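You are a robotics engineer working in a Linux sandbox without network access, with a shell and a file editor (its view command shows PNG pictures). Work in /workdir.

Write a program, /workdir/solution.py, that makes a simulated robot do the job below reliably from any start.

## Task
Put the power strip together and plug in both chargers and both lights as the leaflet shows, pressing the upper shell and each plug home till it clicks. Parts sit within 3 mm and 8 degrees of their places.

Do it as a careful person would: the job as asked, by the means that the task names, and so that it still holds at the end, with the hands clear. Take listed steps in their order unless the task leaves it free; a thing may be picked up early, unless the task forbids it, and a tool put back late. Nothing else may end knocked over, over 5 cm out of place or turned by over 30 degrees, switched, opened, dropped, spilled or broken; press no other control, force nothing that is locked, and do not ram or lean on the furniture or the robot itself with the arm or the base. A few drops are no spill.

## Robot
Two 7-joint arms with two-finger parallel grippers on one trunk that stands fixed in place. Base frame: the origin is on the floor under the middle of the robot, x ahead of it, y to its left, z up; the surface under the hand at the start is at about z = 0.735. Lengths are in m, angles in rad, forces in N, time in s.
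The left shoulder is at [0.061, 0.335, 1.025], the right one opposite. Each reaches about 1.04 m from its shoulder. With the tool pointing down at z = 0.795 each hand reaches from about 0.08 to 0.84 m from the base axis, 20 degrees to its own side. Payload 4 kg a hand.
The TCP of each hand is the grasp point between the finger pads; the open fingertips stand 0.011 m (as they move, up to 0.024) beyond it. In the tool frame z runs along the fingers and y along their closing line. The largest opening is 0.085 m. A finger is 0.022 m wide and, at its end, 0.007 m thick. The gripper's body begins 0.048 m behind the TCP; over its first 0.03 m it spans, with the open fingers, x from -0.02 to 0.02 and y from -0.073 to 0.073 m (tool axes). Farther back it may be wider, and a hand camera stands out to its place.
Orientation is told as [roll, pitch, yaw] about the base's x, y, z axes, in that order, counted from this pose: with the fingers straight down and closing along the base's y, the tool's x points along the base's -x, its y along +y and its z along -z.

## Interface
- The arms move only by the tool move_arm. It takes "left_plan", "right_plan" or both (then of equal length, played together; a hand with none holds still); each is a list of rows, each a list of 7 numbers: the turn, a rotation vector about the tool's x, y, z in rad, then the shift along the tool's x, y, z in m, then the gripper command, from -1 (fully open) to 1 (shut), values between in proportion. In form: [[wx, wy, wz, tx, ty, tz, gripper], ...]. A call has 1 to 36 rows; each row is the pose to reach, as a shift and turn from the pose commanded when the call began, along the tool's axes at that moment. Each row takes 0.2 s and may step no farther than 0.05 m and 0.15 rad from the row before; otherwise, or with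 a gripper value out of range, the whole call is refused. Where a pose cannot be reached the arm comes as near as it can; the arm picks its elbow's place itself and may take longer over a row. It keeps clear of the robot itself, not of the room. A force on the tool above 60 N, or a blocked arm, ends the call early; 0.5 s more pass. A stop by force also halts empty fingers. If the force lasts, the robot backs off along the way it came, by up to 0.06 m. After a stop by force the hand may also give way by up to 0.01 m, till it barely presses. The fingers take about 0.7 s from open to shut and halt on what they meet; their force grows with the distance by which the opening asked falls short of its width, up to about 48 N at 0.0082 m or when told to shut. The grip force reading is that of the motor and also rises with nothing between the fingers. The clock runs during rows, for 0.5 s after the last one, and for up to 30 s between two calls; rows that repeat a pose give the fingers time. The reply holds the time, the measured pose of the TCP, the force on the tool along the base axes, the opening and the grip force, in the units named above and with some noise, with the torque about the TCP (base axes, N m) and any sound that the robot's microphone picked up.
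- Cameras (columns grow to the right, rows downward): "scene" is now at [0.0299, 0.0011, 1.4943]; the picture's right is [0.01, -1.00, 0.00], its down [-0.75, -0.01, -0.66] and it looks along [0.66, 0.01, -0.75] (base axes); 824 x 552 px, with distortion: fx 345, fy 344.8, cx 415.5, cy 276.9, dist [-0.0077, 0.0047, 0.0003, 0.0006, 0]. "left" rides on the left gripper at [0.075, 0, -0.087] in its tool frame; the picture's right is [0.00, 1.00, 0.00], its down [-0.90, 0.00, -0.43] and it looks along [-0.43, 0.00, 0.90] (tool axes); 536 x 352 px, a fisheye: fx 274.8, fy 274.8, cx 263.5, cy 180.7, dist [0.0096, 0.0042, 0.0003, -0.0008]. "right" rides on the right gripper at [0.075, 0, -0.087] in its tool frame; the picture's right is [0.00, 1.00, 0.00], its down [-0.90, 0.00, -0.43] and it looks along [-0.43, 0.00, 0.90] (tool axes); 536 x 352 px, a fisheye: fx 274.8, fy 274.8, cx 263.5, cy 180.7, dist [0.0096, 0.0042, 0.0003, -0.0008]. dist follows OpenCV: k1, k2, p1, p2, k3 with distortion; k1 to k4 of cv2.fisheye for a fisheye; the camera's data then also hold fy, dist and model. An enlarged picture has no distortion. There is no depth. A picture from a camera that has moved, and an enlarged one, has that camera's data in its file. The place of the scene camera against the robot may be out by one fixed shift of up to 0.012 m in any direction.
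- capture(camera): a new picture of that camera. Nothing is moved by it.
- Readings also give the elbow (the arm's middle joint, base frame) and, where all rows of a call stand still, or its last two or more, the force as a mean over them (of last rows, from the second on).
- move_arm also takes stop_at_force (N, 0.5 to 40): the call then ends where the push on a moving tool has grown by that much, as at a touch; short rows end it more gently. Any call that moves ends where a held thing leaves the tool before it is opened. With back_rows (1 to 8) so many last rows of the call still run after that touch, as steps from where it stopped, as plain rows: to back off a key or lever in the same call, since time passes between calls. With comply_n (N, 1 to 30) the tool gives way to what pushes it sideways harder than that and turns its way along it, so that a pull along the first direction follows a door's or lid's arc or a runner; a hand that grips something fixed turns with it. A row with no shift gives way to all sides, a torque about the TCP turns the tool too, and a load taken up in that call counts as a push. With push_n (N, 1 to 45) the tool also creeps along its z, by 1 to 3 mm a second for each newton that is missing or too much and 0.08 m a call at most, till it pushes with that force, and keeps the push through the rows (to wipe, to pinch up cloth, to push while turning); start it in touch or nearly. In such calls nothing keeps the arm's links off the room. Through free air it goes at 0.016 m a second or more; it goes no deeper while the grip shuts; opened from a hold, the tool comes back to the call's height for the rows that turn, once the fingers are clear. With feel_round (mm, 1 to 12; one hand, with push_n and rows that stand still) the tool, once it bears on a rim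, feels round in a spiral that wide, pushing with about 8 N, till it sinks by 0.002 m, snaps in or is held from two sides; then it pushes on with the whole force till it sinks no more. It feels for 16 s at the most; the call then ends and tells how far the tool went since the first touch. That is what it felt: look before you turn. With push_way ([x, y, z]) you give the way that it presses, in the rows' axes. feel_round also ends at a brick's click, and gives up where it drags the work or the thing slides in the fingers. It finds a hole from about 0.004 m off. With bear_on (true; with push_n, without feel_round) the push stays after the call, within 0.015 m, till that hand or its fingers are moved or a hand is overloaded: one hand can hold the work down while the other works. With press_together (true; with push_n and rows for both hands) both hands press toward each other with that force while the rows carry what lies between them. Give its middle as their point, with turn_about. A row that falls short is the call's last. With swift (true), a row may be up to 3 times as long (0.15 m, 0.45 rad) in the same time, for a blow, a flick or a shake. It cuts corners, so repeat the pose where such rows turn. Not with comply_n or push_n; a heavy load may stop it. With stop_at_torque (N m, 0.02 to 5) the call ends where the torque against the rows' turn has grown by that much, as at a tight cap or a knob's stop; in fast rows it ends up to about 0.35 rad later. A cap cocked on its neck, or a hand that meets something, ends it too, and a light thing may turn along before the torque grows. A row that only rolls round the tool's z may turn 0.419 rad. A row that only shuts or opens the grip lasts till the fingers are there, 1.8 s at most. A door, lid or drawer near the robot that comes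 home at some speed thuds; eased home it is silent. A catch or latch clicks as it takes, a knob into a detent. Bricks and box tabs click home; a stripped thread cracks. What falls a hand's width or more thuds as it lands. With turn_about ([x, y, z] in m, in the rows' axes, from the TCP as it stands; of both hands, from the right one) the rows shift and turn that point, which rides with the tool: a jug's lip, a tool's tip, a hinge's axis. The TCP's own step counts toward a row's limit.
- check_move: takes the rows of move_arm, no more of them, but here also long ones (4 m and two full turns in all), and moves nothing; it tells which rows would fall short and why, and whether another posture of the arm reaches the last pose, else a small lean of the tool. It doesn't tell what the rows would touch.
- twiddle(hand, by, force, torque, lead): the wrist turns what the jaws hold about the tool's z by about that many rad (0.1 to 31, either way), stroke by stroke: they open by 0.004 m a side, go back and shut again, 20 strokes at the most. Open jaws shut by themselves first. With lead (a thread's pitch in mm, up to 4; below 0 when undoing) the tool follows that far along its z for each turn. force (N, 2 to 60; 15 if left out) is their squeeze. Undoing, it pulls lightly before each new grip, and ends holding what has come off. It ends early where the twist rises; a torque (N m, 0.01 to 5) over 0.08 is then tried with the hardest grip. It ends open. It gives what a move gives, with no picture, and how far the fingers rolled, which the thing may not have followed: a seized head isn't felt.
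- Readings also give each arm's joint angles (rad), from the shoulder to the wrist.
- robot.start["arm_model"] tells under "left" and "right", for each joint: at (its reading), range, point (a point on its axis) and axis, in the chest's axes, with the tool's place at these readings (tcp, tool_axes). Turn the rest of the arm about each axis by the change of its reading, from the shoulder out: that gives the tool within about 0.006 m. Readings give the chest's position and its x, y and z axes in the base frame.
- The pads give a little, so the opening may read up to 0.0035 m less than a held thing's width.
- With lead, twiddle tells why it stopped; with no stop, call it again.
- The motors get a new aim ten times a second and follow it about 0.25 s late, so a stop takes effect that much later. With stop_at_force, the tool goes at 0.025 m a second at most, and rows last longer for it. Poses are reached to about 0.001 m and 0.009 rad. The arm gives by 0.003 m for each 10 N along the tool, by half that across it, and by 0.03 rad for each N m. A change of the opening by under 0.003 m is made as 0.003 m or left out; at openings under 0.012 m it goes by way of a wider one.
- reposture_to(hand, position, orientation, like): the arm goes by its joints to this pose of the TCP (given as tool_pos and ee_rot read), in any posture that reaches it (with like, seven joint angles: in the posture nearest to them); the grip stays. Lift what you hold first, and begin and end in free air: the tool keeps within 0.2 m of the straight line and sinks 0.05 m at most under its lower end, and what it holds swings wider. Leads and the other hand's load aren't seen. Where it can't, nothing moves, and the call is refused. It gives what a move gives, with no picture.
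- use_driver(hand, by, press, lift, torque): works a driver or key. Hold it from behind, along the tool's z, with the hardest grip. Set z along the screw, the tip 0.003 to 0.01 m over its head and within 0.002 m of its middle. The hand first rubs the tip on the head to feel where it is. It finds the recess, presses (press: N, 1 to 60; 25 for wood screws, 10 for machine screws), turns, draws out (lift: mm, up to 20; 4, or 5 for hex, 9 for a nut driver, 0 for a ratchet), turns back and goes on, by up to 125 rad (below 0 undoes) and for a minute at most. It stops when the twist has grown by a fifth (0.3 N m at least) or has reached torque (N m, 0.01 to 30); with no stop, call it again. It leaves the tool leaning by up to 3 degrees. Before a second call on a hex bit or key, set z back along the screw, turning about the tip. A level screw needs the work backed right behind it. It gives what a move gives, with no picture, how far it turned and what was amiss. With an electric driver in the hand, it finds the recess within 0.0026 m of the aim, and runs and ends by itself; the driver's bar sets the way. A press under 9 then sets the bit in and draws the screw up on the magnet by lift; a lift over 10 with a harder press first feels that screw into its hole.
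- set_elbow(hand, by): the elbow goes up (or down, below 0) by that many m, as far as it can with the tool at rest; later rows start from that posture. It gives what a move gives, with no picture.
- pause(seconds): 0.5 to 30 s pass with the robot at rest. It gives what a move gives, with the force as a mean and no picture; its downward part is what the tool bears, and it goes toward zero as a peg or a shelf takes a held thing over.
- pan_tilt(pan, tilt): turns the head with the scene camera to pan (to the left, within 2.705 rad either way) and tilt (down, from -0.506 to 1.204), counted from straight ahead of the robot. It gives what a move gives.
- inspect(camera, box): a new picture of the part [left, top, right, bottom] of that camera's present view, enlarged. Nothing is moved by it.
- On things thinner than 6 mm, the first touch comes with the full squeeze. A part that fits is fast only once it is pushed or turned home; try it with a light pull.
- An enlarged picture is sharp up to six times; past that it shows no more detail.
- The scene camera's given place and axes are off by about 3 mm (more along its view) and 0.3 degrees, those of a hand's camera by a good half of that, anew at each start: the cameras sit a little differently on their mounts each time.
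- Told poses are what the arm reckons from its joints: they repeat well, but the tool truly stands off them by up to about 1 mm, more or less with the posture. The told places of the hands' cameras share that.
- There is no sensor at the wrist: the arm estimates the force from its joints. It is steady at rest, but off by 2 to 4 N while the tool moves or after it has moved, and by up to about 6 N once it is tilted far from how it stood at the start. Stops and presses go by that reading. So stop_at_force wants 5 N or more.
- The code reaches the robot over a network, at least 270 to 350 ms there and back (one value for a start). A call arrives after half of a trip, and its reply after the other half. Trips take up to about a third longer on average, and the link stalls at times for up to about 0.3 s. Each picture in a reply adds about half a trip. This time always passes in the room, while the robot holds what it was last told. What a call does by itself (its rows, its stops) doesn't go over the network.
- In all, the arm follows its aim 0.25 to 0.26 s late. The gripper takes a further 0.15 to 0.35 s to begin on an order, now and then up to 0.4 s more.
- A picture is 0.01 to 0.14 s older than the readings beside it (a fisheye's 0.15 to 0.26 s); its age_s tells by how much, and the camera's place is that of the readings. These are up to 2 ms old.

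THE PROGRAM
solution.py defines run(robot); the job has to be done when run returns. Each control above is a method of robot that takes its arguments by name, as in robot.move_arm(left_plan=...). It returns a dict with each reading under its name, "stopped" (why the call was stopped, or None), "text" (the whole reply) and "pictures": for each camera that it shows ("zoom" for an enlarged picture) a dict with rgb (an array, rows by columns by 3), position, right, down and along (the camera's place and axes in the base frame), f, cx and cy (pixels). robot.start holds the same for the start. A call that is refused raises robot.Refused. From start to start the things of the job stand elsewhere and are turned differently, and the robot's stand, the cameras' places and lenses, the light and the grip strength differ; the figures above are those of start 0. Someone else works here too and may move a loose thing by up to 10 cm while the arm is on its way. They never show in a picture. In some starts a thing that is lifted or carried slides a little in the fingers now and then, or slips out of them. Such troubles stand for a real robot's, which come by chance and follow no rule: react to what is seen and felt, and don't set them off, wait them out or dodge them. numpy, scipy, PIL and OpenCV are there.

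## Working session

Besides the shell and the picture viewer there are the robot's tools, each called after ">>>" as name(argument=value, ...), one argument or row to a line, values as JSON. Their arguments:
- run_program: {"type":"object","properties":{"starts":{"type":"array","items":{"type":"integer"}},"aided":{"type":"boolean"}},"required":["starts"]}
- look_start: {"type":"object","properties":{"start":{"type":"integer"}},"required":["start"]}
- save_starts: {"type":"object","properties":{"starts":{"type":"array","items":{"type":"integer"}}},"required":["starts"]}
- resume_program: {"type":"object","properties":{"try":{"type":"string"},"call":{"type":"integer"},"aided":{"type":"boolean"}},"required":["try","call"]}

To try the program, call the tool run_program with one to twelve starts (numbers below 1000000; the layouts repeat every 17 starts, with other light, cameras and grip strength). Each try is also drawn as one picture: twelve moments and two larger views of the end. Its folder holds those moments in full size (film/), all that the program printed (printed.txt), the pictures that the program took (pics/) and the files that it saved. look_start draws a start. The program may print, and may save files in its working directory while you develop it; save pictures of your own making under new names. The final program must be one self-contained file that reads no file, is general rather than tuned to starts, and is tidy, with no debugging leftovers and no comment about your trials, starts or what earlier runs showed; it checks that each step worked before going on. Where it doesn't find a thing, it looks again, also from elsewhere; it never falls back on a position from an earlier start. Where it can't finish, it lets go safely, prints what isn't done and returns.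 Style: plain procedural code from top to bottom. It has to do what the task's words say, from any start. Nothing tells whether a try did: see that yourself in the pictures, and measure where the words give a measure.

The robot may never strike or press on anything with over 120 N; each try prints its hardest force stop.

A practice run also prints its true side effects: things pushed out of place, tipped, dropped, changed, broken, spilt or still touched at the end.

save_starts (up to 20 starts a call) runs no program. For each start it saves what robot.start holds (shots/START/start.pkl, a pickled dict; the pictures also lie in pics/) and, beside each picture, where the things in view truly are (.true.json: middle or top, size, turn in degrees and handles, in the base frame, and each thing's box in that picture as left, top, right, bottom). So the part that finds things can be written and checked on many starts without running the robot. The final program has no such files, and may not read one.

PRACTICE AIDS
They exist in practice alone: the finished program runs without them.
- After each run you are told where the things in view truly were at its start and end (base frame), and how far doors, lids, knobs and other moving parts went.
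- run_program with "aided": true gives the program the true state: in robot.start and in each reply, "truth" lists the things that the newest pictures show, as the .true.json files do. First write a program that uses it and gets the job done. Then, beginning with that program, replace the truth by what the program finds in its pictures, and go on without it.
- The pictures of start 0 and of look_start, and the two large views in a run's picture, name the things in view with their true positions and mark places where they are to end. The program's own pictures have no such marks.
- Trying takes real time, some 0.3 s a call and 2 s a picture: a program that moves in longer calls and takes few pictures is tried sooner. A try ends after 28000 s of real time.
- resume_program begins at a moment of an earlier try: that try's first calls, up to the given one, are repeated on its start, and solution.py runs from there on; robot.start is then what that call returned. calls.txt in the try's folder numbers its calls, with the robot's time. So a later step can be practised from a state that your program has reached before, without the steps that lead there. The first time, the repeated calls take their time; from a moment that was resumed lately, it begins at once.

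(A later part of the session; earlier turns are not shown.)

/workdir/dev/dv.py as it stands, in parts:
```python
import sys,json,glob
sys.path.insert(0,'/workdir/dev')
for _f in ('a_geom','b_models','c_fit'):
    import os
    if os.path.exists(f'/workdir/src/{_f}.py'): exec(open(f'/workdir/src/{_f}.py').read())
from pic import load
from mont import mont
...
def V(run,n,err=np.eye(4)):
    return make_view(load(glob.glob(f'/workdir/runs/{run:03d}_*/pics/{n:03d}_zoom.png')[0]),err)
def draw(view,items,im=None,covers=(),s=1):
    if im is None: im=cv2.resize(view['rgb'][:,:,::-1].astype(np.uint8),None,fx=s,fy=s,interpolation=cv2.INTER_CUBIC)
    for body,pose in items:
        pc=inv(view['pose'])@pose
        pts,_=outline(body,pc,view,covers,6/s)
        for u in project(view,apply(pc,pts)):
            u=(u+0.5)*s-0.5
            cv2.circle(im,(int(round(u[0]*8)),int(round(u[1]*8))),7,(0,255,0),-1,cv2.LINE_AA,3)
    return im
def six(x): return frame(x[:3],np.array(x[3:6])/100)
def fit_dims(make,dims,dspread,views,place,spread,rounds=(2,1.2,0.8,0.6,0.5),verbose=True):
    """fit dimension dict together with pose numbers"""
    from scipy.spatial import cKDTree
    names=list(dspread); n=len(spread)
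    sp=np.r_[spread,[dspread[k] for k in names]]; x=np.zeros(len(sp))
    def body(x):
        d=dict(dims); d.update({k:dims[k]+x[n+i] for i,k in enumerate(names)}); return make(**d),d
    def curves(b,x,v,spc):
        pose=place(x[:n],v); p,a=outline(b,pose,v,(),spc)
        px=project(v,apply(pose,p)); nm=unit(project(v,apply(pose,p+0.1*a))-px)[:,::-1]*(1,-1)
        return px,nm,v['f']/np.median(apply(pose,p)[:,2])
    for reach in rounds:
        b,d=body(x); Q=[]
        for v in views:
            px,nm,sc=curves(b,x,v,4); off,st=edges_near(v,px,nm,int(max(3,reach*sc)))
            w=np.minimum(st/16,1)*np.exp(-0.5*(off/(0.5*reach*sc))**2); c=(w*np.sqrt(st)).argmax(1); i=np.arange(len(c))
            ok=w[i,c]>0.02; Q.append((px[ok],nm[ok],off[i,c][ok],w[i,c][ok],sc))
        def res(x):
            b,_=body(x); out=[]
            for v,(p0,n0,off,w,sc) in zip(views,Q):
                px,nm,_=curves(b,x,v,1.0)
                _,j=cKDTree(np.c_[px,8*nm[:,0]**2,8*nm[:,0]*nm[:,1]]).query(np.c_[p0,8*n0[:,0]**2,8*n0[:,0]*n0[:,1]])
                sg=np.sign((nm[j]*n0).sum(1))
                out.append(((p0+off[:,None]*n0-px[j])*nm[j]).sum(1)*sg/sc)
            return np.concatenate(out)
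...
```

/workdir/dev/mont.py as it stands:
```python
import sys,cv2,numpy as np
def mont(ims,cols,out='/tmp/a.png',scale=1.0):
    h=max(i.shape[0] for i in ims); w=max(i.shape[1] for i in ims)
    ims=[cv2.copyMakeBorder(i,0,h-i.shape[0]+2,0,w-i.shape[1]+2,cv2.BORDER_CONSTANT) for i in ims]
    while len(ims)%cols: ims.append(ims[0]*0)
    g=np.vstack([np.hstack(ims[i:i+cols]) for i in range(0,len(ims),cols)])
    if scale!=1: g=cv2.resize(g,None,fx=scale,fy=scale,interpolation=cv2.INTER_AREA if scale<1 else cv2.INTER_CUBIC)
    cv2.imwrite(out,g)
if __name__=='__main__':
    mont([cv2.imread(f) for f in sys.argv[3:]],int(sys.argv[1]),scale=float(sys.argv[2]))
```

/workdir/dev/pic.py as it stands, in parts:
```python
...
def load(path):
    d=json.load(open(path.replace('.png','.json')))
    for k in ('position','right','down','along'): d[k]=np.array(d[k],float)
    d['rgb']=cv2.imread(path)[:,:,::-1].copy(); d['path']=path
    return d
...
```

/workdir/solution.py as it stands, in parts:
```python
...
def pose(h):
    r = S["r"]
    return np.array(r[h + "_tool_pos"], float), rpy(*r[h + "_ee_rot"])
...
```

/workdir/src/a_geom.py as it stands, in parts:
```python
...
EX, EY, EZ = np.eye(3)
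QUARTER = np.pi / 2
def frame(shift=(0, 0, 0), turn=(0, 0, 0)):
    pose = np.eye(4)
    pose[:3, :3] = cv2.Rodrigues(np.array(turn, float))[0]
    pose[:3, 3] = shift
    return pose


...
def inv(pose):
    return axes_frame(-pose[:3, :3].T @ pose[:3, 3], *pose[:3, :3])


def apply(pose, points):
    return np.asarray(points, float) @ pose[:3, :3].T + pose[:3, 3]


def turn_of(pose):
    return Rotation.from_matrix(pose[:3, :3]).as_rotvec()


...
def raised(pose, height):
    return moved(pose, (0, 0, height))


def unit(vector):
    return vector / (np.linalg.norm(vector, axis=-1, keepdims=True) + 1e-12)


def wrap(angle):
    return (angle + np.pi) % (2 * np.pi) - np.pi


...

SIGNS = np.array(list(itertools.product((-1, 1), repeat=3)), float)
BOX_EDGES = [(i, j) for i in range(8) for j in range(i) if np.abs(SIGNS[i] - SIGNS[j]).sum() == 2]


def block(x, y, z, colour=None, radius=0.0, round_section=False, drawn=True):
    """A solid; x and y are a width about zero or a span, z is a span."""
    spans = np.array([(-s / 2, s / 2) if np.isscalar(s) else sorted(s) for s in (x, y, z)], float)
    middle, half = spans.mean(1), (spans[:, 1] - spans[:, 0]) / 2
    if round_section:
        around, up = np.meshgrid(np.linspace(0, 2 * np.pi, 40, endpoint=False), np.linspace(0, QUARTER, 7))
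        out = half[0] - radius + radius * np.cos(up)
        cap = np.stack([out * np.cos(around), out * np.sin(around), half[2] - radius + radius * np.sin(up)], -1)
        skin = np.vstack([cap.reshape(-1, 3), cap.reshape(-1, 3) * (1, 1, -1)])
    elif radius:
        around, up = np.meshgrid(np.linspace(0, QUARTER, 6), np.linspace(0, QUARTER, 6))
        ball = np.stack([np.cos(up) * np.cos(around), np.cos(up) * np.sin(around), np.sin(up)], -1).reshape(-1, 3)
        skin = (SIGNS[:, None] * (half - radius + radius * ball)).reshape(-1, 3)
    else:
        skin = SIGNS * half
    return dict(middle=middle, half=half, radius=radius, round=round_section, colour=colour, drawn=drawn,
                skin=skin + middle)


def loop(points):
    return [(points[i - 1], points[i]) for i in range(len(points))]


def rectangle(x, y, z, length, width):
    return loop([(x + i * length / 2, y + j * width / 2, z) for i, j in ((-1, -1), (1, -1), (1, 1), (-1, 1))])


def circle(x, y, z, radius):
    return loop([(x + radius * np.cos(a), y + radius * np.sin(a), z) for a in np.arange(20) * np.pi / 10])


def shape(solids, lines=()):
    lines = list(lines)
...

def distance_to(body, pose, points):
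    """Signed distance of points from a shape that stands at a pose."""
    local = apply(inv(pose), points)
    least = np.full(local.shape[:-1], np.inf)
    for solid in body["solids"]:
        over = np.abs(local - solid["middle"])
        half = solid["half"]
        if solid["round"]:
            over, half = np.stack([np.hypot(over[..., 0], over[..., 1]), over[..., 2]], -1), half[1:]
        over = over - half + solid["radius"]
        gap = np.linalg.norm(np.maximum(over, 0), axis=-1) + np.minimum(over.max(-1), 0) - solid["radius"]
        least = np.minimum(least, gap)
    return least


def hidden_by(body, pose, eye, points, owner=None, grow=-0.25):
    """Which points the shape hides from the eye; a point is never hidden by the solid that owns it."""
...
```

View /tmp/a.png

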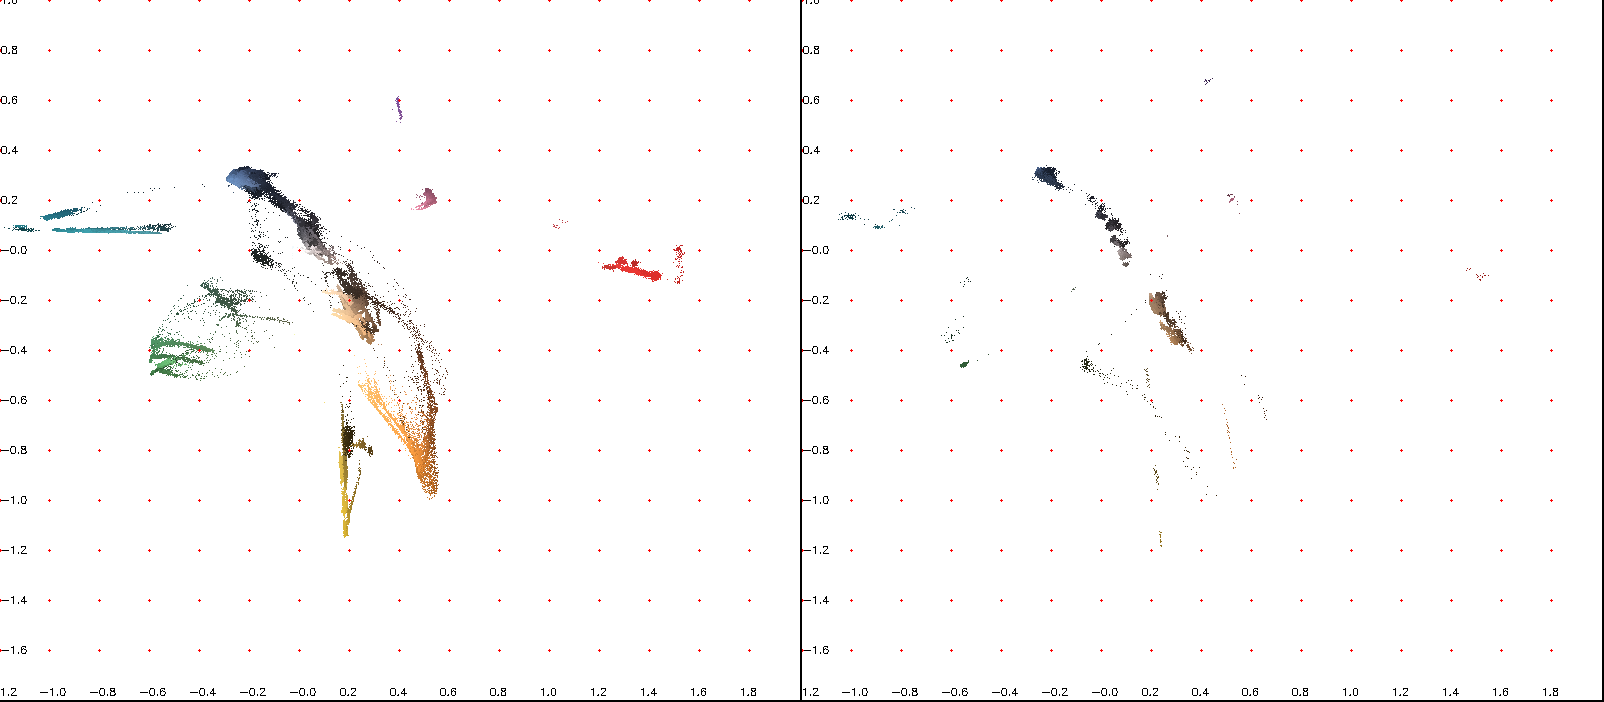

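```bash
cd /workdir; python3 - <<'EOF'
s=open('src/a_geom.py').read()
a=s.index('SIGNS = np.array'); b=s.index('def distance_to')
s=s[:a]+'''SIGNS = np.array(list(itertools.product((-1, 1), repeat=3)), float)
CREASE, BORDER, HOLE = range(3)


def block(x, y, z, colour=None, radius=0.0, round_section=False):
    """A solid; x and y are a width about zero or a span, z is a span. Without a colour it isn't looked for."""
    spans = np.array([(-s / 2, s / 2) if np.isscalar(s) else sorted(s) for s in (x, y, z)], float)
    middle, half = spans.mean(1), (spans[:, 1] - spans[:, 0]) / 2
    if round_section:
        around, up = np.meshgrid(np.linspace(0, 2 * np.pi, 40, endpoint=False), np.linspace(0, QUARTER, 7))
        out = half[0] - radius + radius * np.cos(up)
        cap = np.stack([out * np.cos(around), out * np.sin(around), half[2] - radius + radius * np.sin(up)], -1)
        skin = np.vstack([cap.reshape(-1, 3), cap.reshape(-1, 3) * (1, 1, -1)])
    elif radius:
        around, up = np.meshgrid(np.linspace(0, QUARTER, 6), np.linspace(0, QUARTER, 6))
        ball = np.stack([np.cos(up) * np.cos(around), np.cos(up) * np.sin(around), np.sin(up)], -1).reshape(-1, 3)
        skin = (SIGNS[:, None] * (half - radius + radius * ball)).reshape(-1, 3)
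    else:
        skin = SIGNS * half
    return dict(middle=middle, half=half, radius=radius, round=round_section, colour=colour, skin=skin + middle)


def rectangle(x, y, z, length, width):
    return np.array([(x + i * length / 2, y + j * width / 2, z) for i, j in ((-1, -1), (1, -1), (1, 1), (-1, 1))])


def circle(x, y, z, radius):
    return np.array([(x + radius * np.cos(a), y + radius * np.sin(a), z) for a in np.arange(20) * np.pi / 10])


def shape(solids, holes=()):
    """Holes are closed lines around something darker, each with the colour that surrounds it."""
    return dict(solids=solids, holes=holes, skin=np.vstack([solid["skin"] for solid in solids]))


'''+s[b:]
open('src/a_geom.py','w').write(s)
EOF
cat > src/c_fit.py <<'EOF'

# ---------------------------------------------------------------------------
# Colours and pictures.
# ---------------------------------------------------------------------------

# Each colour: a tolerance and a chain of points in the plane of log(red / green) and log(blue / green).
PALETTE = {
    "blue": (0.05, [(-0.32, 0.33), (-0.22, 0.28), (-0.15, 0.27)]),
    "grey": (0.05, [(-0.03, 0.16), (0.03, 0.08), (0.08, -0.02), (0.01, 0.0)]),
    "wood": (0.05, [(0.21, -0.17), (0.14, -0.22), (0.26, -0.29), (0.33, -0.38)]),
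    "teal": (0.10, [(-1.25, 0.1), (-0.85, 0.14), (-0.5, 0.08)]),
    "green": (0.09, [(-0.33, -0.2), (-0.6, -0.2), (-0.65, -0.45), (-0.3, -0.4)]),
    "pink": (0.06, [(0.27, 0.12), (0.5, 0.19), (0.58, 0.24), (0.55, 0.08)]),
    "purple": (0.10, [(0.3, 0.45), (0.4, 0.58), (0.45, 0.75)]),
    "red": (0.15, [(0.9, -0.03), (1.3, -0.08), (1.7, -0.1)]),
    "yellow": (0.07, [(0.15, -0.6), (0.2, -0.9), (0.22, -1.35)]),
    "orange": (0.06, [(0.3, -0.58), (0.48, -0.85), (0.56, -1.05), (0.63, -0.7), (0.52, -0.5)]),
    "brass": (0.12, [(-0.15, -0.1), (-0.05, -0.45), (0.2, -0.65), (0.3, -1.1), (0.6, -0.8)]),
}
COLOURS = list(PALETTE)
EDGE_STRENGTH = 4.0


def colour_table():
    grid = np.stack(np.meshgrid(*[np.arange(-200, 200) / 100] * 2, indexing="ij"), -1)
    layers = []
    for tolerance, chain in PALETTE.values():
        least = np.inf
        for a, b in zip(np.array(chain[:-1]), np.array(chain[1:])):
            share = np.clip((grid - a) @ (b - a) / ((b - a) @ (b - a)), 0, 1)
            least = np.minimum(least, np.linalg.norm(grid - a - share[..., None] * (b - a), axis=-1))
        layers.append(1 / (1 + (least / (1.4 * tolerance)) ** 4))
    return np.array(layers, np.float32)


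COLOUR_TABLE = colour_table()


def chroma(rgb):
    logs = np.log(rgb + 8)
    return logs[..., ::2] - logs[..., 1:2]


def likeness(rgb, colour):
    """From 0 to 1, how well pixels match a colour (a name, or numbers into COLOURS)."""
    cell = np.clip(np.rint(chroma(rgb) * 100) + 200, 0, 399).astype(int)
    return COLOUR_TABLE[COLOURS.index(colour) if isinstance(colour, str) else colour, cell[..., 0], cell[..., 1]]


def make_view(picture, mount_error=np.eye(4), cast=(1, 1, 1)):
    """An enlarged picture, ready for fitting."""
    turn = Rotation.from_matrix(np.array([picture["right"], picture["down"], picture["along"]]).T).as_rotvec()
    told = frame(1000 * np.array(picture["position"]), turn)
    image = cv2.GaussianBlur(np.asarray(picture["rgb"], np.float32) / np.float32(cast), (0, 0), 0.9)
    return dict(image=image, told=told, pose=told @ mount_error, f=picture["f"],
                centre=np.array([picture["cx"], picture["cy"]]))


def project(view, points):
    """Pixels of points given in the camera's frame."""
    return points[..., :2] / np.maximum(points[..., 2:], 1.0) * view["f"] + view["centre"]


def in_picture(view, pixels, margin=4):
    return ((pixels >= margin) & (pixels < np.array(view["image"].shape[1::-1]) - 1 - margin)).all(-1)


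# ---------------------------------------------------------------------------
# Fitting shapes to the edges in pictures.
# ---------------------------------------------------------------------------

def shape_lines(body, pose, view):
    """Rows of: start, end, a point on the material's side, colour, kind of edge and owning solid."""
    eye, rows = inv(pose)[:3, 3], []

    def add(starts, ends, inner, colour, kind, owner):
        rows.append(np.hstack([starts, ends, np.broadcast_to(inner, starts.shape),
                               np.tile((COLOURS.index(colour), kind, owner), (len(starts), 1))]))

    for index, solid in enumerate(body["solids"]):
        if not solid["colour"]:
            continue
        pixels = project(view, apply(pose, solid["skin"])).astype(np.float32)
        rim = solid["skin"][cv2.convexHull(pixels, returnPoints=False)[:, 0]]
        add(rim, np.roll(rim, 1, 0), solid["middle"], solid["colour"], BORDER, index)
        if not solid["radius"] and not solid["round"]:
            facing = np.sign(eye - solid["middle"]) * (np.abs(eye - solid["middle"]) > 1.05 * solid["half"] + 4)
            for axis in np.eye(3):
                if np.count_nonzero(facing * (1 - axis)) == 2:
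                    ends = solid["middle"] + solid["half"] * (facing * (1 - axis) + [[-1], [1]] * axis)
                    add(ends[:1], ends[1:], solid["middle"], solid["colour"], CREASE, index)
    for points, colour in body["holes"]:
        add(points, np.roll(points, 1, 0), 1.2 * points - 0.2 * points.mean(0), colour, HOLE, -1)
    return np.vstack(rows)


def outline(body, pose, view, covers=(), spacing=5):
    """Points along the shape's visible edges, with their pixels, outward normals, colours and kinds.

    The pose of the shape, and of the things that may cover it, is given in the camera's frame.
    """
    lines = shape_lines(body, pose, view)
    ends = project(view, apply(pose, lines[:, :6].reshape(-1, 2, 3)))
    lengths = np.clip(np.linalg.norm(ends[:, 1] - ends[:, 0], axis=1), 1e-6, 3000)
    run = np.cumsum(lengths)
    marks = np.arange(spacing / 2, run[-1], spacing)
    which = np.searchsorted(run, marks)
    lines, share = lines[which], (run[which] - marks) / lengths[which]
    points = lines[:, :3] + share[:, None] * (lines[:, 3:6] - lines[:, :3])
    seen = apply(pose, points)
    pixels = project(view, seen)
    normals = unit(ends[which, 1] - ends[which, 0])[:, ::-1] * (1, -1)
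    normals *= np.sign(((pixels - project(view, apply(pose, lines[:, 6:9]))) * normals).sum(1))[:, None]
    colours, kinds, owners = lines[:, 9:].T.astype(int)
    keep = (seen[:, 2] > 20) & in_picture(view, pixels) & ~hidden_by(body, pose, np.zeros(3), seen, owners)
    for cover, cover_pose, grow in covers:
        keep &= ~hidden_by(cover, cover_pose, np.zeros(3), seen, grow=grow)
    for index, solid in enumerate(body["solids"]):
        if solid["colour"]:
            alike = (kinds == BORDER) & (owners != index) & (colours == COLOURS.index(solid["colour"]))
            if alike.any():
                kinds[alike & hidden_by(dict(solids=[solid]), pose, np.zeros(3), 3 * seen)] = CREASE
    scale = view["f"] / np.median(seen[keep, 2]) if keep.any() else 1.0
    return dict(points=points[keep], pixels=pixels[keep], normals=normals[keep], colours=colours[keep],
                kinds=kinds[keep], scale=scale, view=view)


def edges_near(marks, reach):
    """Offsets along the normals, and scores, of the likeliest edges within so many pixels of an outline."""
    steps = np.arange(-reach - 4, reach + 5, dtype=np.float32)
    normals, profile = marks["normals"], 0
    for aside in (-2, 0, 2):
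        grid = (marks["pixels"] + aside * normals[:, ::-1] * (1, -1))[:, None] + steps[:, None] * normals[:, None]
        profile = profile + cv2.remap(marks["view"]["image"], grid.astype(np.float32), None, cv2.INTER_LINEAR,
                                      borderMode=cv2.BORDER_REPLICATE) / 3
    level = 16 * np.sqrt(profile + 8)
    slope = np.linalg.norm(level[:, 4:-2] - level[:, 2:-4], axis=2)
    before, here, after = slope[:, :-2], slope[:, 1:-1], slope[:, 2:]
    offsets = steps[4:-4] + 0.5 * (before - after) / np.minimum(before - 2 * here + after, -1e-6)
    scores = np.where((here >= before) & (here > after) & (here > EDGE_STRENGTH), here / (here + 3 * EDGE_STRENGTH), 0)
    alike = likeness(profile, marks["colours"][:, None])
    inside, outside = np.maximum(alike[:, :-8], alike[:, 2:-6]), np.minimum(alike[:, 8:], alike[:, 6:-2])
    darker = level[:, 1:-7].sum(2) > level[:, 7:-1].sum(2)
    kinds = marks["kinds"][:, None]
    scores = scores * (0.1 + 0.9 * inside) * np.select(
        [kinds == BORDER, kinds == CREASE], [1 - 0.6 * outside, 0.15 + 0.6 * outside], 0.2 + 0.8 * darker)
    best = np.argsort(-scores, axis=1)[:, :4]
    scores = np.take_along_axis(scores, best, 1)
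    return np.where(scores > 0, np.take_along_axis(offsets, best, 1), 1e3), scores


def fit_edges(body, views, place, spread, covers=None, reaches=(4, 1.5, 0.8), spacing=5):
    """Finds the numbers x for which the shape, at place(x, view) in the camera's frame, lies on the edges.

    spread tells how far each number may be from zero beforehand. Returns x, its remaining spread and
    the mean edge score along the visible outline.
    """
    spread = np.array(spread, float)
    x, left, score = np.zeros(len(spread)), spread, 0.0
    for reach in reaches:
        slopes, offsets, scores, scales = [], [], [], []
        for view in views:
            marks = outline(body, place(x, view), view, covers(view) if covers else (), spacing)
            if len(marks["points"]) < 5:
                continue
            shifted = [project(view, apply(place(x + 1e-3 * step, view), marks["points"])) for step in np.eye(len(x))]
            slopes.append((((np.array(shifted) - marks["pixels"]) * marks["normals"]).sum(2) / 1e-3).T)
            found = edges_near(marks, int(max(3, reach * marks["scale"])))
            offsets.append(found[0])
            scores.append(found[1])
            scales.append(np.full((len(found[0]), 1), marks["scale"]))
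        if not slopes:
            return x, spread, 0.0
        slopes, offsets, scores, scales = map(np.vstack, (slopes, offsets, scores, scales))
        step = search_step(slopes / scales, offsets / scales, scores, spread, x, reach) if reach > 1.9 else 0 * x
        for width in (0.25, 0.2, 0.15, 0.15):
            misses = offsets - (slopes @ step)[:, None]
            weights = scores * np.exp(-0.5 * (misses / np.maximum(width * min(reach, 3) * scales, 1.0)) ** 2)
            choice = weights.argmax(1)[:, None]
            offset, weight = np.take_along_axis(offsets, choice, 1), np.take_along_axis(weights, choice, 1)
            score = weight.mean()
            weight = weight / (1.5 + 0.2 * scales) ** 2
            normal = slopes.T @ (slopes * weight) + np.diag(spread ** -2)
            step = np.linalg.solve(normal, (slopes.T @ (weight * offset))[:, 0] - x / spread ** 2)
        x, left = x + step, np.sqrt(np.diag(np.linalg.inv(normal)))
    return x, left, score


def search_step(slopes, offsets, scores, spread, x, reach):
    """A random search for the step that brings most of the outline near good edges."""
    dice = np.random.default_rng(0)
    some = dice.permutation(len(slopes))[:250]
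    slopes, offsets, scores = slopes[some], offsets[some], scores[some]
    scatter = np.linalg.inv(slopes.T @ slopes / len(slopes) / (0.35 * reach) ** 2 + np.diag(spread ** -2))
    root, kept = np.linalg.cholesky(scatter), np.zeros((1, len(x)))
    for count, size, width in ((600, 1.0, 0.2), (300, 0.4, 0.15), (300, 0.2, 0.1)):
        steps = kept[dice.integers(len(kept), size=count)] + size * dice.normal(size=(count, len(x))) @ root.T
        steps = np.vstack([kept, steps])
        misses = (offsets - (steps @ slopes.T)[..., None]) / (width * reach)
        worth = (scores / (1 + misses ** 2)).max(2).mean(1) - 0.002 * (((x + steps) / spread) ** 2).sum(1)
        kept = steps[np.argsort(-worth)[:10]]
    return kept[0]

EOF
python3 - <<'EOF'
s=open('/workdir/dev/dv.py').read()
s=s.replace("view['rgb']","view['image']").replace("""        pts,_=outline(body,pc,view,covers,6/s)
        for u in project(view,apply(pc,pts)):""","""        m=outline(body,pc,view,covers,6/s)
        for u,k in zip(m['pixels'],m['kinds']):""").replace("7,(0,255,0),-1","7,[(0,255,255),(0,255,0),(0,0,255)][k],-1")
a=s.index("    def curves"); b=s.index("    for reach in rounds")
s=s[:a]+"""    def curves(b,x,v,spc):
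        m=outline(b,place(x[:n],v),v,covers(v) if covers else (),spc); return m['pixels'],m['normals'],m
"""+s[b:]
s=s.replace("verbose=True):","verbose=True,covers=None):")
s=s.replace("px,nm,sc=curves(b,x,v,4); off,st=edges_near(v,px,nm,int(max(3,reach*sc)))","px,nm,m=curves(b,x,v,4); sc=m['scale']; off,st=edges_near(m,int(max(3,reach*sc)))")
s=s.replace("w=np.minimum(st/16,1)*np.exp(-0.5*(off/(0.5*reach*sc))**2); c=(w*np.sqrt(st)).argmax(1)","w=st*np.exp(-0.5*(off/(0.5*reach*sc))**2); c=w.argmax(1)")
s=s.replace("np.c_[px,8*nm[:,0]**2,8*nm[:,0]*nm[:,1]]","np.c_[px,8*nm]").replace("np.c_[p0,8*n0[:,0]**2,8*n0[:,0]*n0[:,1]]","np.c_[p0,8*n0]")
s=s.replace("import sys,json,glob","import os\nos.environ['OMP_NUM_THREADS']='1'; os.environ['OPENBLAS_NUM_THREADS']='1'\nimport sys,json,glob")
open('/workdir/dev/dv.py','w').write(s)
EOF
cat > /tmp/t.py <<'EOF'
exec(open('/workdir/dev/dv.py').read())
def jig(h=4,x0=70,x1=110,y0=27.5,y1=38.5,e0=135.5,e1=146.5,ew=40,L=270,W=54,t=2.5):
    s=[block((i*x0,i*x1),(j*y0,j*y1),(0,h),'wood') for i in (-1,1) for j in (-1,1)]+[block((i*e0,i*e1),ew,(0,h),'wood') for i in (-1,1)]
    s+=[block(L,W,(0,t)),block(265,49,(0,12))]
    return shape(s)
S=frame((610,40,744),(0,0,-QUARTER))
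ims=[]
for run,ns in ((5,(54,56,63,65)),(4,(4,7,9,11,14))):
    vs=[V(run,n) for n in ns]
    def place(x,v):
        i=[id(u) for u in vs].index(id(v))
        return inv(v['told']@six(x))@frame(x[6+3*i:9+3*i])@S
    sp=[3,3,3,.3,.3,.3]+[0.3]*(3*len(vs))
    x,l,sh=fit_edges(jig(),vs,place,sp,reaches=(6,3,1.5,.8)); print(x,sh)
    x0=x
    b,x,d=fit_dims(jig,dict(h=4,x0=70,x1=110,y0=27.5,y1=38.5,e0=135.5,e1=146.5,ew=40),dict(h=2,x0=1,x1=1,y0=1,y1=1,e0=1,e1=1,ew=1),vs,lambda x,v:place(x+x0,v),sp)
    x=x+x0; print(x[:6])
    if run==5: ims=[draw(v,[(b,v['pose']@place(x,v))]) for v in (vs[0],vs[-1])]
    else: ims+=[draw(v,[(b,v['pose']@place(x,v))]) for v in (vs[1],)]
mont(ims,3)
EOF
time python3 /tmp/t.py
```

```text
[ 1.21 -0.42  5.66 -0.1   0.08 -0.24  0.17 -0.19 -0.07  0.08  0.06 -0.05 -0.09  0.37  0.03 -0.15 -0.26  0.15] 0.4345002853642854
rms 0.088 x [-0.28  0.57 -1.15 -0.09  0.21 -0.    0.02  0.21 -0.01  0.01 -0.18  0.01  0.05 -0.17  0.07 -0.09  0.13 -0.09] h=3.74(0.26) x0=70.41(0.20) x1=110.00(0.17) y0=27.88(0.16) y1=38.86(0.22) e0=135.57(0.27) e1=146.84(0.32) ew=39.57(0.24)
[ 0.93  0.15  4.52 -0.19  0.29 -0.25]
[ 0.15 -0.25  2.02 -0.13  0.13  0.25 -0.26 -0.21 -0.04 -0.03 -0.08 -0.23  0.01  0.37  0.05  0.11 -0.09  0.12  0.17  0.01  0.12] 0.48421243692153526
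rms 0.095 x [ 0.1   0.54 -0.67  0.14 -0.06  0.06  0.04 -0.02  0.2  -0.02  0.03 -0.1   0.02  0.07 -0.2  -0.05 -0.01  0.04  0.02 -0.07  0.05] h=4.21(0.18) x0=70.27(0.14) x1=109.88(0.20) y0=27.69(0.09) y1=38.70(0.13) e0=136.97(0.27) e1=146.69(0.29) ew=39.70(0.15)
[0.25 0.29 1.35 0.01 0.07 0.31]
real	0m17.939s
user	0m17.349s
sys	0m0.524s
```

View /tmp/a.png

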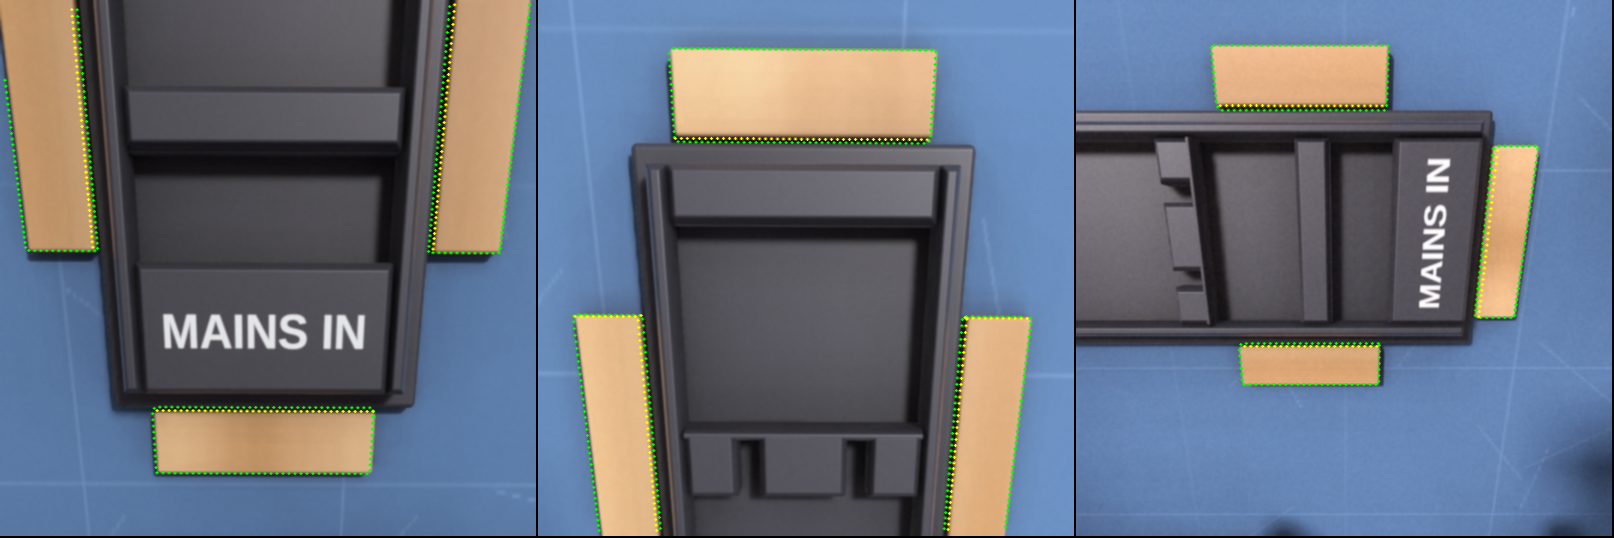

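```bash
cd /workdir; cat > /tmp/t.py <<'EOF'
exec(open('/workdir/dev/dv.py').read())
import pickle
def P(x,y,yaw,z=744): return frame((x,y,z),(0,0,np.radians(yaw)))
def jig(h=3.5,x0=70.2,x1=109.8,y0=27.7,y1=38.7,e0=135.7,e1=146.7,ew=39.6):
    s=[block((i*x0,i*x1),(j*y0,j*y1),(h-.01,h),'wood') for i in (-1,1) for j in (-1,1)]+[block((i*e0,i*e1),ew,(h-.01,h),'wood') for i in (-1,1)]
    s+=[block(265,49,(0,12))]
    return shape(s)
def breaker(a=14,b=40,h=26.5,ca=10,cb=14,ch=29,r=5.5,t=33):
    return shape([block(a,b,(0,h),'yellow'),block(ca,cb,(h,ch),'grey'),block(r,r,(ch,t),'yellow',0.6,True)])
def rocker(a=22,b=40,h=26.5,ca=16,cb=30,ch=29,ra=12,rb=24,t=31,ta=12,tb=16,tt=33.5):
    return shape([block(a,b,(0,h),'grey'),block(ca,cb,(h,ch)),block(ra,rb,(t-.01,t),'red')])
def usb(a=30,b=40,h=26.5,ca=21,cb=30,ch=30,sa=5,sb=12.5,sz=29):
    return shape([block(a,b,(0,h),'teal'),block(ca,cb,(h,ch),'teal')],[(rectangle(0,0,sz+1.01,sa,sb)-[0,0,0],'teal')])
def insert(a=40,b=40,h=26.5,u=19,w=15,ca=35,cb=35,ch=30,r=2.5,p=9.5):
    return shape([block(a,b,(u,h),'grey'),block(a,(w,b/2),(0,u),'grey'),block(a,(-w,-b/2),(0,u),'grey'),block(ca,cb,(h,ch),'grey')],[(circle(0,j*p,ch,r),'grey') for j in (-1,1)])
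def upper(a=270,b=54,h=29.5,x1=-104,a1=10.6,b1=14.6,x2=-77,a2=16.6,b2=30.6,x3=-36,x4=12,x5=60,a3=35.6,b3=35.6,x6=108,a6=21.6,b6=30.6):
    return shape([block(a,b,(0,h),'grey')],[(rectangle(x,0,h,l,w),'grey') for x,l,w in ((x1,a1,b1),(x2,a2,b2),(x3,a3,b3),(x4,a3,b3),(x5,a3,b3),(x6,a6,b6))])
import inspect
def defaults(f): return {k:v.default for k,v in inspect.signature(f).parameters.items()}
items=[(jig,P(610,40,-90),(54,56,63,65),'h x0 x1 y0 y1 e0 e1 ew'),(breaker,P(580,295,-84),(5,19,22),'a b h ca cb ch r t'),(rocker,P(590,230,-95),(7,17,24),'a b h ra rb t'),(usb,P(670,285,-86),(9,14,26),'a b h ca cb ch sa sb'),(insert,P(750,200,-96),(12,29,31),'a b h u w ca cb ch r p'),(upper,P(670,365,0),(39,41,43,46,48,51),'a b h x1 a1 b1 x2 a2 b2 x3 x4 x5 a3 b3 x6 a6 b6')]
E=six([0.9,0.15,3,-0.19,0.29,-0.25]); ims=[]
for f,T,ns,keys in items:
    vs=[V(5,n,E) for n in ns]; idx={id(v):i for i,v in enumerate(vs)}
    def place(x,v):
        i=idx[id(v)]
        return inv(v['pose']@six(x))@frame(x[6+3*i:9+3*i])@T
    sp=[2,2,2,.2,.2,.2]+[0.2]*(3*len(vs))
    x0,l,sh=fit_edges(f(),vs,place,sp,reaches=(5,3,1.5)); print(f.__name__,x0[:6],round(sh,2))
    b,x,d=fit_dims(f,defaults(f),{k:(0.15 if k in 'ab' else 1.5) for k in keys.split()},vs,lambda x,v:place(x+x0,v),sp,rounds=(2,1.5,1,0.6),verbose=False)
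    print('   ',(x+x0)[:6],' '.join(f'{k}={d[k]:.2f}' for k in keys.split()))
    if f!=jig: ims+=[draw(v,[(b,v['pose']@place(x+x0,v))]) for v in (vs[0],vs[-1])]
mont(ims,5,scale=0.6)
EOF
time python3 /tmp/t.py
```

```text
jig [-0.45  0.11  1.4  -0.02  0.08  0.1 ] 0.59
    [-0.67  1.03 -0.05  0.12  0.21  0.17] h=5.17 x0=70.18 x1=109.88 y0=27.65 y1=38.74 e0=135.63 e1=146.68 ew=39.76
breaker [ 0.05 -0.04  0.04 -0.03 -0.02  0.05] 0.54
    [ 0.03 -1.08  2.3   0.03  0.03  0.  ] a=14.07 b=40.02 h=23.94 ca=9.90 cb=13.83 ch=26.32 r=4.77 t=31.98
rocker [ 0.18  0.14 -0.04 -0.01 -0.05  0.13] 0.53
    [ 0.03 -0.65  1.92  0.06  0.07  0.13] a=21.98 b=39.98 h=24.31 ra=12.20 rb=24.19 t=28.80
usb [ 0.1  -0.02 -0.37 -0.19 -0.04  0.03] 0.47
    [ 0.04  0.12 -0.72  0.12 -0.    0.04] a=30.17 b=40.19 h=25.86 ca=21.21 cb=29.12 ch=29.63 sa=4.94 sb=12.80
insert [ 0.17  1.14  0.37  0.32 -0.04 -0.03] 0.36
    [ 0.23  0.13  2.32  0.41 -0.07 -0.03] a=40.01 b=39.97 h=24.07 u=14.71 w=14.63 ca=33.44 cb=35.40 ch=27.44 r=2.82 p=9.51
upper [ 0.22 -0.21  0.91 -0.14 -0.05  0.05] 0.63
    [ 0.43  0.21  0.68  0.1  -0.05  0.01] a=269.87 b=54.24 h=29.32 x1=-103.86 a1=11.23 b1=15.18 x2=-77.14 a2=16.44 b2=30.98 x3=-36.52 x4=11.58 x5=59.68 a3=35.15 b3=35.13 x6=107.57 a6=22.93 b6=31.24
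real	0m16.638s
user	0m16.249s
sys	0m0.368s
```

View /tmp/a.png

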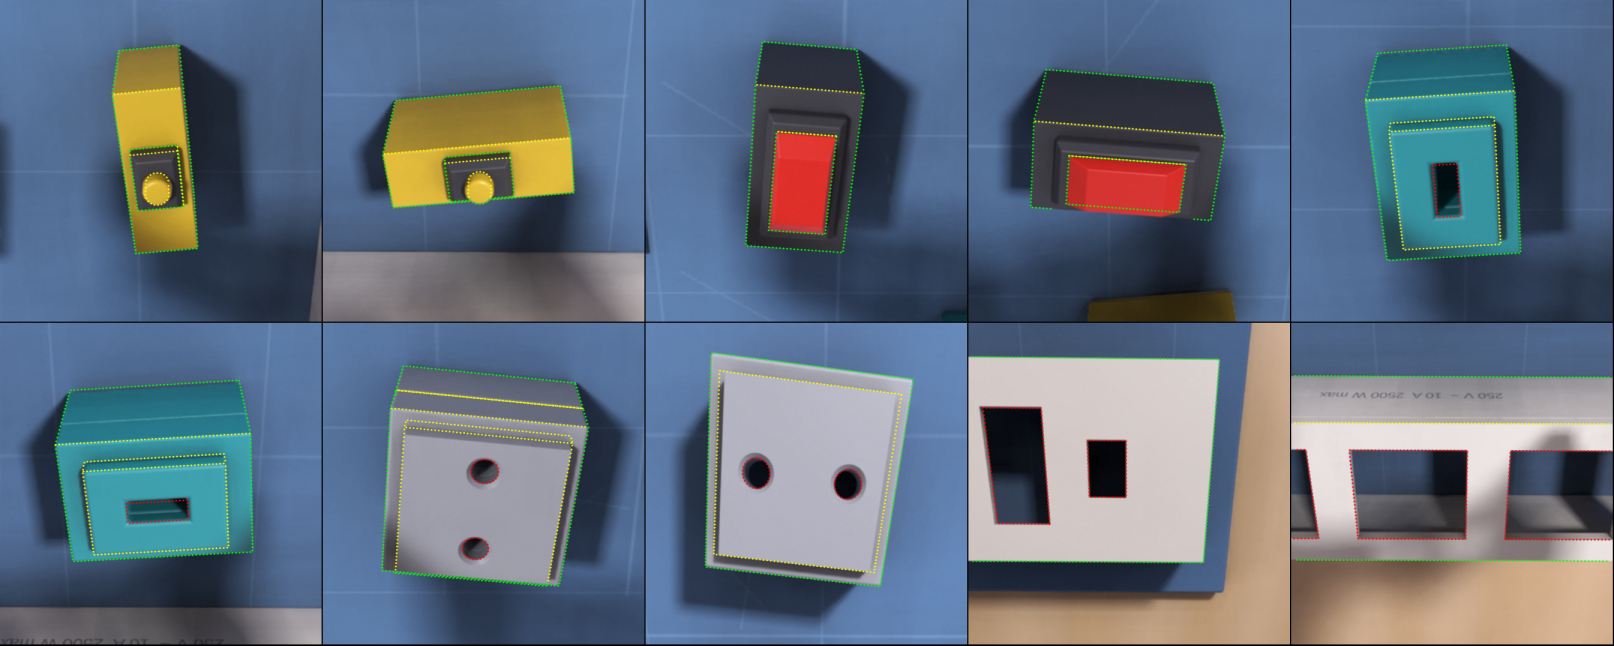

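```bash
cd /workdir; cat > src/d_arm.py <<'EOF'

# ---------------------------------------------------------------------------
# Moving the arms and taking pictures.
# ---------------------------------------------------------------------------

HANDS = ("left", "right")
SIDE = {"left": 1, "right": -1}
FINGERS_DOWN = frame(turn=(0, np.pi, 0))
FULL_OPENING = 85.0
WRIST_LENGTH = 309.5
ARM_REACH = 728.0


class Trouble(Exception):
    """A step that didn't work as meant."""


def note_readings(world, reply):
    for hand in HANDS:
        arm = world[hand]
        if hand + "_tool_pos" in reply:
            turn = Rotation.from_euler("xyz", reply[hand + "_ee_rot"]).as_rotvec()
            arm["pose"] = frame(1000 * np.array(reply[hand + "_tool_pos"]), turn) @ FINGERS_DOWN
            arm["force"] = np.array(reply[hand + "_wrist_force"])
            arm["width"] = 1000 * reply[hand + "_grip_width"]
    world["clicks"] += sum(len(re.findall("click|snap", line)) for line in reply["text"].lower().splitlines())


def tool_pose(position, yaw, lean=(0, 0, 0)):
    """Fingers down, turned by yaw about the vertical, then leant by a level rotation vector."""
    return frame(position, lean) @ frame(turn=(0, 0, yaw)) @ FINGERS_DOWN


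def wrist_turn(world, hand, pose):
    """How far the wrist is wound from its stop (0 to a full turn), and the distance from shoulder to wrist."""
    forearm = apply(pose, (0, 0, -WRIST_LENGTH)) - world[hand]["shoulder"]
    local = pose[:3, :3].T @ forearm
    return (SIDE[hand] * np.arctan2(-local[1], -local[0]) + 0.5) % (2 * np.pi) - 0.5, np.linalg.norm(forearm)


def pose_numbers(world, hand, pose):
    """Position, yaw and lean of a tool pose, with the yaw counted the way the wrist can wind."""
    axis = np.cross(-EZ, pose[:3, 2])
    lean = unit(axis) * np.arctan2(np.linalg.norm(axis), -pose[2, 2])
    upright = frame(turn=-lean) @ pose
    yaw = np.arctan2(-upright[1, 0], -upright[0, 0])
    wound = SIDE[hand] * wrist_turn(world, hand, pose)[0]
    return np.r_[pose[:3, 3], wound + wrap(yaw - wound), lean]


def poses_between(world, hand, start, end, step):
    a, b = pose_numbers(world, hand, start), pose_numbers(world, hand, end)
    turn = np.abs(b - a)[3] + np.linalg.norm((b - a)[4:])
    count = max(1, int(np.ceil(max(np.linalg.norm((b - a)[:3]) / step, turn / min(0.14, step / 200)))))
    return [tool_pose(n[:3], n[3], n[4:]) for n in np.linspace(a, b, count + 1)[1:]]


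def rows_for(start, poses, opening):
    steps = [inv(start) @ pose for pose in poses]
    grip = float(np.clip(1 - 2 * opening / FULL_OPENING, -1, 1))
    return [[*map(float, turn_of(step)), *map(float, step[:3, 3] / 1000), grip] for step in steps]


def follow(world, hand, poses, opening=None, **options):
    """Takes the tool through the poses, one row each. Returns why it stopped, if it did."""
    arm = world[hand]
    arm["opening"] = arm["opening"] if opening is None else opening
    for first in range(0, len(poses), 36):
        rows = rows_for(arm["pose"], poses[first:first + 36], arm["opening"])
        reply = world["robot"].move_arm(**{hand + "_plan": rows}, **options)
        note_readings(world, reply)
        if reply["stopped"]:
            return reply["stopped"]
    return None


def move(world, hand, *goals, step=45.0, opening=None, settle=0, **options):
    poses = [world[hand]["pose"]]
    for goal in goals:
        poses += poses_between(world, hand, poses[-1], goal, step)
    return follow(world, hand, poses[1:] + poses[-1:] * settle, opening, **options)


def off_by(pose, goal):
    return np.linalg.norm(pose[:3, 3] - goal[:3, 3]), np.linalg.norm(turn_of(inv(pose) @ goal))


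def enlarge(world, camera, points, margin=0.0):
    """An enlarged picture of the part of a camera's view that holds the points."""
    lens = world[camera]["lens"]
    told = world[camera]["pose"] @ world[camera]["mount"]
    seen = apply(inv(told), points)
    seen = (seen[:, None] + margin * SIGNS[::2, [0, 1]] @ np.eye(3)[:2]).reshape(-1, 3)
    outward = np.hypot(seen[:, 0], seen[:, 1]) + 1e-9
    angle = np.arctan2(outward, seen[:, 2])
    radius = angle if lens["model"] == "fisheye" else np.tan(np.minimum(angle, 1.4))
    pixels = lens["f"] * seen[:, :2] * (radius / outward)[:, None] + (lens["cx"], lens["cy"])
    size = np.array(lens["rgb"].shape[1::-1])
    low = np.clip(pixels.min(0), 0, size - 40)
    high = np.clip(pixels.max(0), low + 40, size)
    reply = world["robot"].inspect(camera=camera, box=[int(n) for n in (*low, *high)])
    return make_view(reply["pictures"]["zoom"], world[camera]["mount_error"], world[camera]["cast"])


def told_pose(picture):
    turn = Rotation.from_matrix(np.array([picture["right"], picture["down"], picture["along"]]).T).as_rotvec()
    return frame(1000 * np.array(picture["position"]), turn)


def new_world(robot):
    start = robot.start
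    world = dict(robot=robot, clicks=0)
    for camera in (*HANDS, "scene"):
        world[camera] = dict(lens=start["pictures"][camera], pose=np.eye(4), mount_error=np.eye(4), cast=np.ones(3))
    note_readings(world, start)
    for camera in (*HANDS, "scene"):
        world[camera]["mount"] = inv(world[camera]["pose"]) @ told_pose(start["pictures"][camera])
    for hand in HANDS:
        shoulder = np.array(start["chest position"]) + start["arm_model"][hand]["point"][1] @ np.array(start["chest axes"])
        world[hand].update(shoulder=1000 * shoulder, opening=FULL_OPENING, load=None)
    return world

EOF
cat > dev/debug.py <<'EOF'

# ---- development only ----
import pickle as _pickle
np.set_printoptions(precision=2, suppress=True, linewidth=200)
_LOG = []
_follow, _enlarge = follow, enlarge
def follow(world, hand, poses, opening=None, **options):
    rb = world["robot"]
    r = _follow(world, hand, poses, opening, **options)
    a = world[hand]; L = rb.last
    print("  #%d t%.0f %s" % (rb.n, L["clock"], hand[0]), a["pose"][:3, 3].round(1), "err", (a["pose"][:3, 3] - poses[-1][:3, 3]).round(1), (1000 * turn_of(a["pose"] @ inv(poses[-1]))).round().astype(int), "F", a["force"], "w %.1f %.0fN" % (a["width"], L[hand + "_gripper_force"]), "J", np.round(L[hand + "_joint angles"], 1)[[2, 3, 4, 5, 6]], options or "", r or "", " | ".join(l for l in L["text"].splitlines() if not re.match("clock|left|right|chest|head", l)))
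    return r
def enlarge(world, camera, points, margin=0.0):
    v = _enlarge(world, camera, points, margin)
    L = world["robot"].last_any
    _LOG.append(dict(n=world["robot"].n, camera=camera, told=v["told"], tool=world[camera]["pose"].copy(), width=world[camera].get("width"), err=world[camera]["mount_error"], truth=L.get("truth"), cast=world[camera]["cast"], tag=world.get("tag")))
    _pickle.dump(_LOG, open("log.pkl", "wb"))
    print("  #%d pic %d %s f %.0f" % (world["robot"].n, len(_LOG) - 1, camera, v["f"]), world.get("tag", ""))
    return v
class _Spy:
    def __init__(self, robot):
        self.r = robot; self.start = robot.start; self.Refused = robot.Refused; self.n = 0; self.last = self.last_any = robot.start
    def __getattr__(self, name):
        def call(**k):
            self.n += 1
            r = getattr(self.r, name)(**k); self.last_any = r
            if "clock" in r: self.last = r
            return r
        return call
def truth(world, name):
    return [t for t in world["robot"].start["truth"] if t["name"] == name]
EOF
cat > /tmp/main.py <<'EOF'
def cam_look(w, h, X, yaw, down, dist, half, tag):
    """camera at dist from X, ray `down` rad from vertical, X 8 deg above picture middle"""
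    X = np.array(X, float); f = np.array([np.cos(yaw), np.sin(yaw), 0]); pitch = max(0.0, down - 0.35)
    T = tool_pose((0, 0, 0), yaw, -pitch * np.cross(EZ, f))
    cam = X - dist * (np.sin(down) * f - np.cos(down) * EZ)
    T[:3, 3] = cam - (T @ w[h]["mount"])[:3, 3]
    if T[2, 3] < 812: T[:3, 3] += (812 - T[2, 3]) * unit(cam - X) / np.cos(down)
    move(w, h, T, settle=2); w["tag"] = tag
    enlarge(w, h, [X], half)
def run(robot):
    w = new_world(_Spy(robot)); H = QUARTER
    print(w["left"]["mount"], w["right"]["mount"])
    y0 = 1000 * truth(w, "lower shell")[0]["centre"][1]
    S = frame((610, y0, 744), (0, 0, -H))
    move(w, "right", tool_pose((400, -450, 1000), -0.3))
    for k, yaw in enumerate((0.2, H, 2 * H, 3 * H)):
        move(w, "left", tool_pose((610, y0 + 90, 830), yaw), settle=2); w["tag"] = "cal"
        enlarge(w, "left", apply(S, [(x, y, 3) for x in (-150, -60) for y in (-45, 45)]))
    cam_look(w, "left", (610, y0 + 100, 748), H, 1.0, 170, 60, "jig")
    cam_look(w, "left", (610, y0 + 100, 748), 0.2, 1.0, 170, 60, "jig")
    cam_look(w, "left", (610, y0 - 20, 748), 0.2, 1.0, 170, 90, "jig")
    cam_look(w, "left", (715, y0 + 15, 750), 0.2, 0.9, 200, 90, "bar")
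    for n, X in (("breaker", [580, y0 + 255, 760]), ("rocker", [590, y0 + 190, 760]), ("usb", [670, y0 + 245, 760]), ("insert", [750, y0 + 160, 760])):
        cam_look(w, "left", X, 0.3, 1.05, 170, 32, n)
        if n in ("rocker", "insert"): cam_look(w, "left", X, H, 1.05, 170, 32, n)
    cam_look(w, "left", (560, y0 + 325, 760), 0.4, 1.05, 170, 45, "upper")
    P = tool_pose((550, y0 + 40, 830), H)
    move(w, "left", raised(w["left"]["pose"], 30), P, settle=2)
    for i in range(4): move(w, "left", P, settle=1)
    P = raised(P, -30); move(w, "left", P, step=15, settle=1)
    for i in range(3): move(w, "left", P, settle=1)
    for o in (85, 40, 0):
        move(w, "left", P, opening=o, settle=5); w["tag"] = "fingers"
        enlarge(w, "left", apply(P, [(0, 0, 5)]), o / 2 + 25)
        enlarge(w, "scene", apply(P, [(20, 0, -60)]), 90)
        move(w, "left", raised(P, -20), step=15)
        move(w, "left", raised(P, -50), step=3, stop_at_force=6)
        print(w["robot"].last["text"] if o == 0 else "")
        move(w, "left", P)
    move(w, "left", tool_pose((480, 150, 950), H, (0, -0.8, 0)), opening=40, settle=2)
    enlarge(w, "scene", apply(w["left"]["pose"], [(20, 0, -70)]), 110)
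    move(w, "left", tool_pose((480, 150, 950), 0.1, (0, -0.8, 0)), opening=40, settle=2)
    enlarge(w, "scene", apply(w["left"]["pose"], [(0, 0, -50)]), 90)
    move(w, "left", tool_pose((400, 450, 1000), 0.5), opening=85)
    for k, yaw in enumerate((-0.2, -H, -2 * H)):
        move(w, "right", tool_pose((610, y0 - 90, 835), yaw), settle=2); w["tag"] = "cal"
        enlarge(w, "right", apply(S, [(x, y, 3) for x in (150, 60) for y in (-45, 45)]))
    move(w, "right", raised(w["right"]["pose"], 40))
    for n in ("pink travel charger", "orange night light"):
        X = 1000 * np.array(truth(w, n)[0]["centre"])
        for yaw, d in ((-0.1, 0.0), (-0.1, 0.9), (-H, 0.9), (-2.4, 0.6)):
            cam_look(w, "right", X, yaw, d, 170, 42, n)
    move(w, "right", raised(w["right"]["pose"], 30))
    cam_look(w, "right", (750, y0 - 135, 777), -0.1, 1.0, 190, 45, "lamp")
    cam_look(w, "right", (750, y0 - 135, 777), -1.0, 1.0, 190, 45, "lamp")
    cam_look(w, "right", (750, y0 - 260, 760), -0.1, 0.7, 230, 100, "holders")
    rows = rows_for(w["right"]["pose"], [tool_pose((700, -300, 900), -0.3), tool_pose((900, -300, 800), -0.3), tool_pose((700, -300, 900), -2.3)], 85)
    print(robot.check_move(right_plan=rows))
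    print(robot.check_move(right_plan=rows[:1]))
EOF
cat src/a_geom.py src/c_fit.py src/d_arm.py dev/debug.py /tmp/main.py > solution.py
```

```text
(no output)
```

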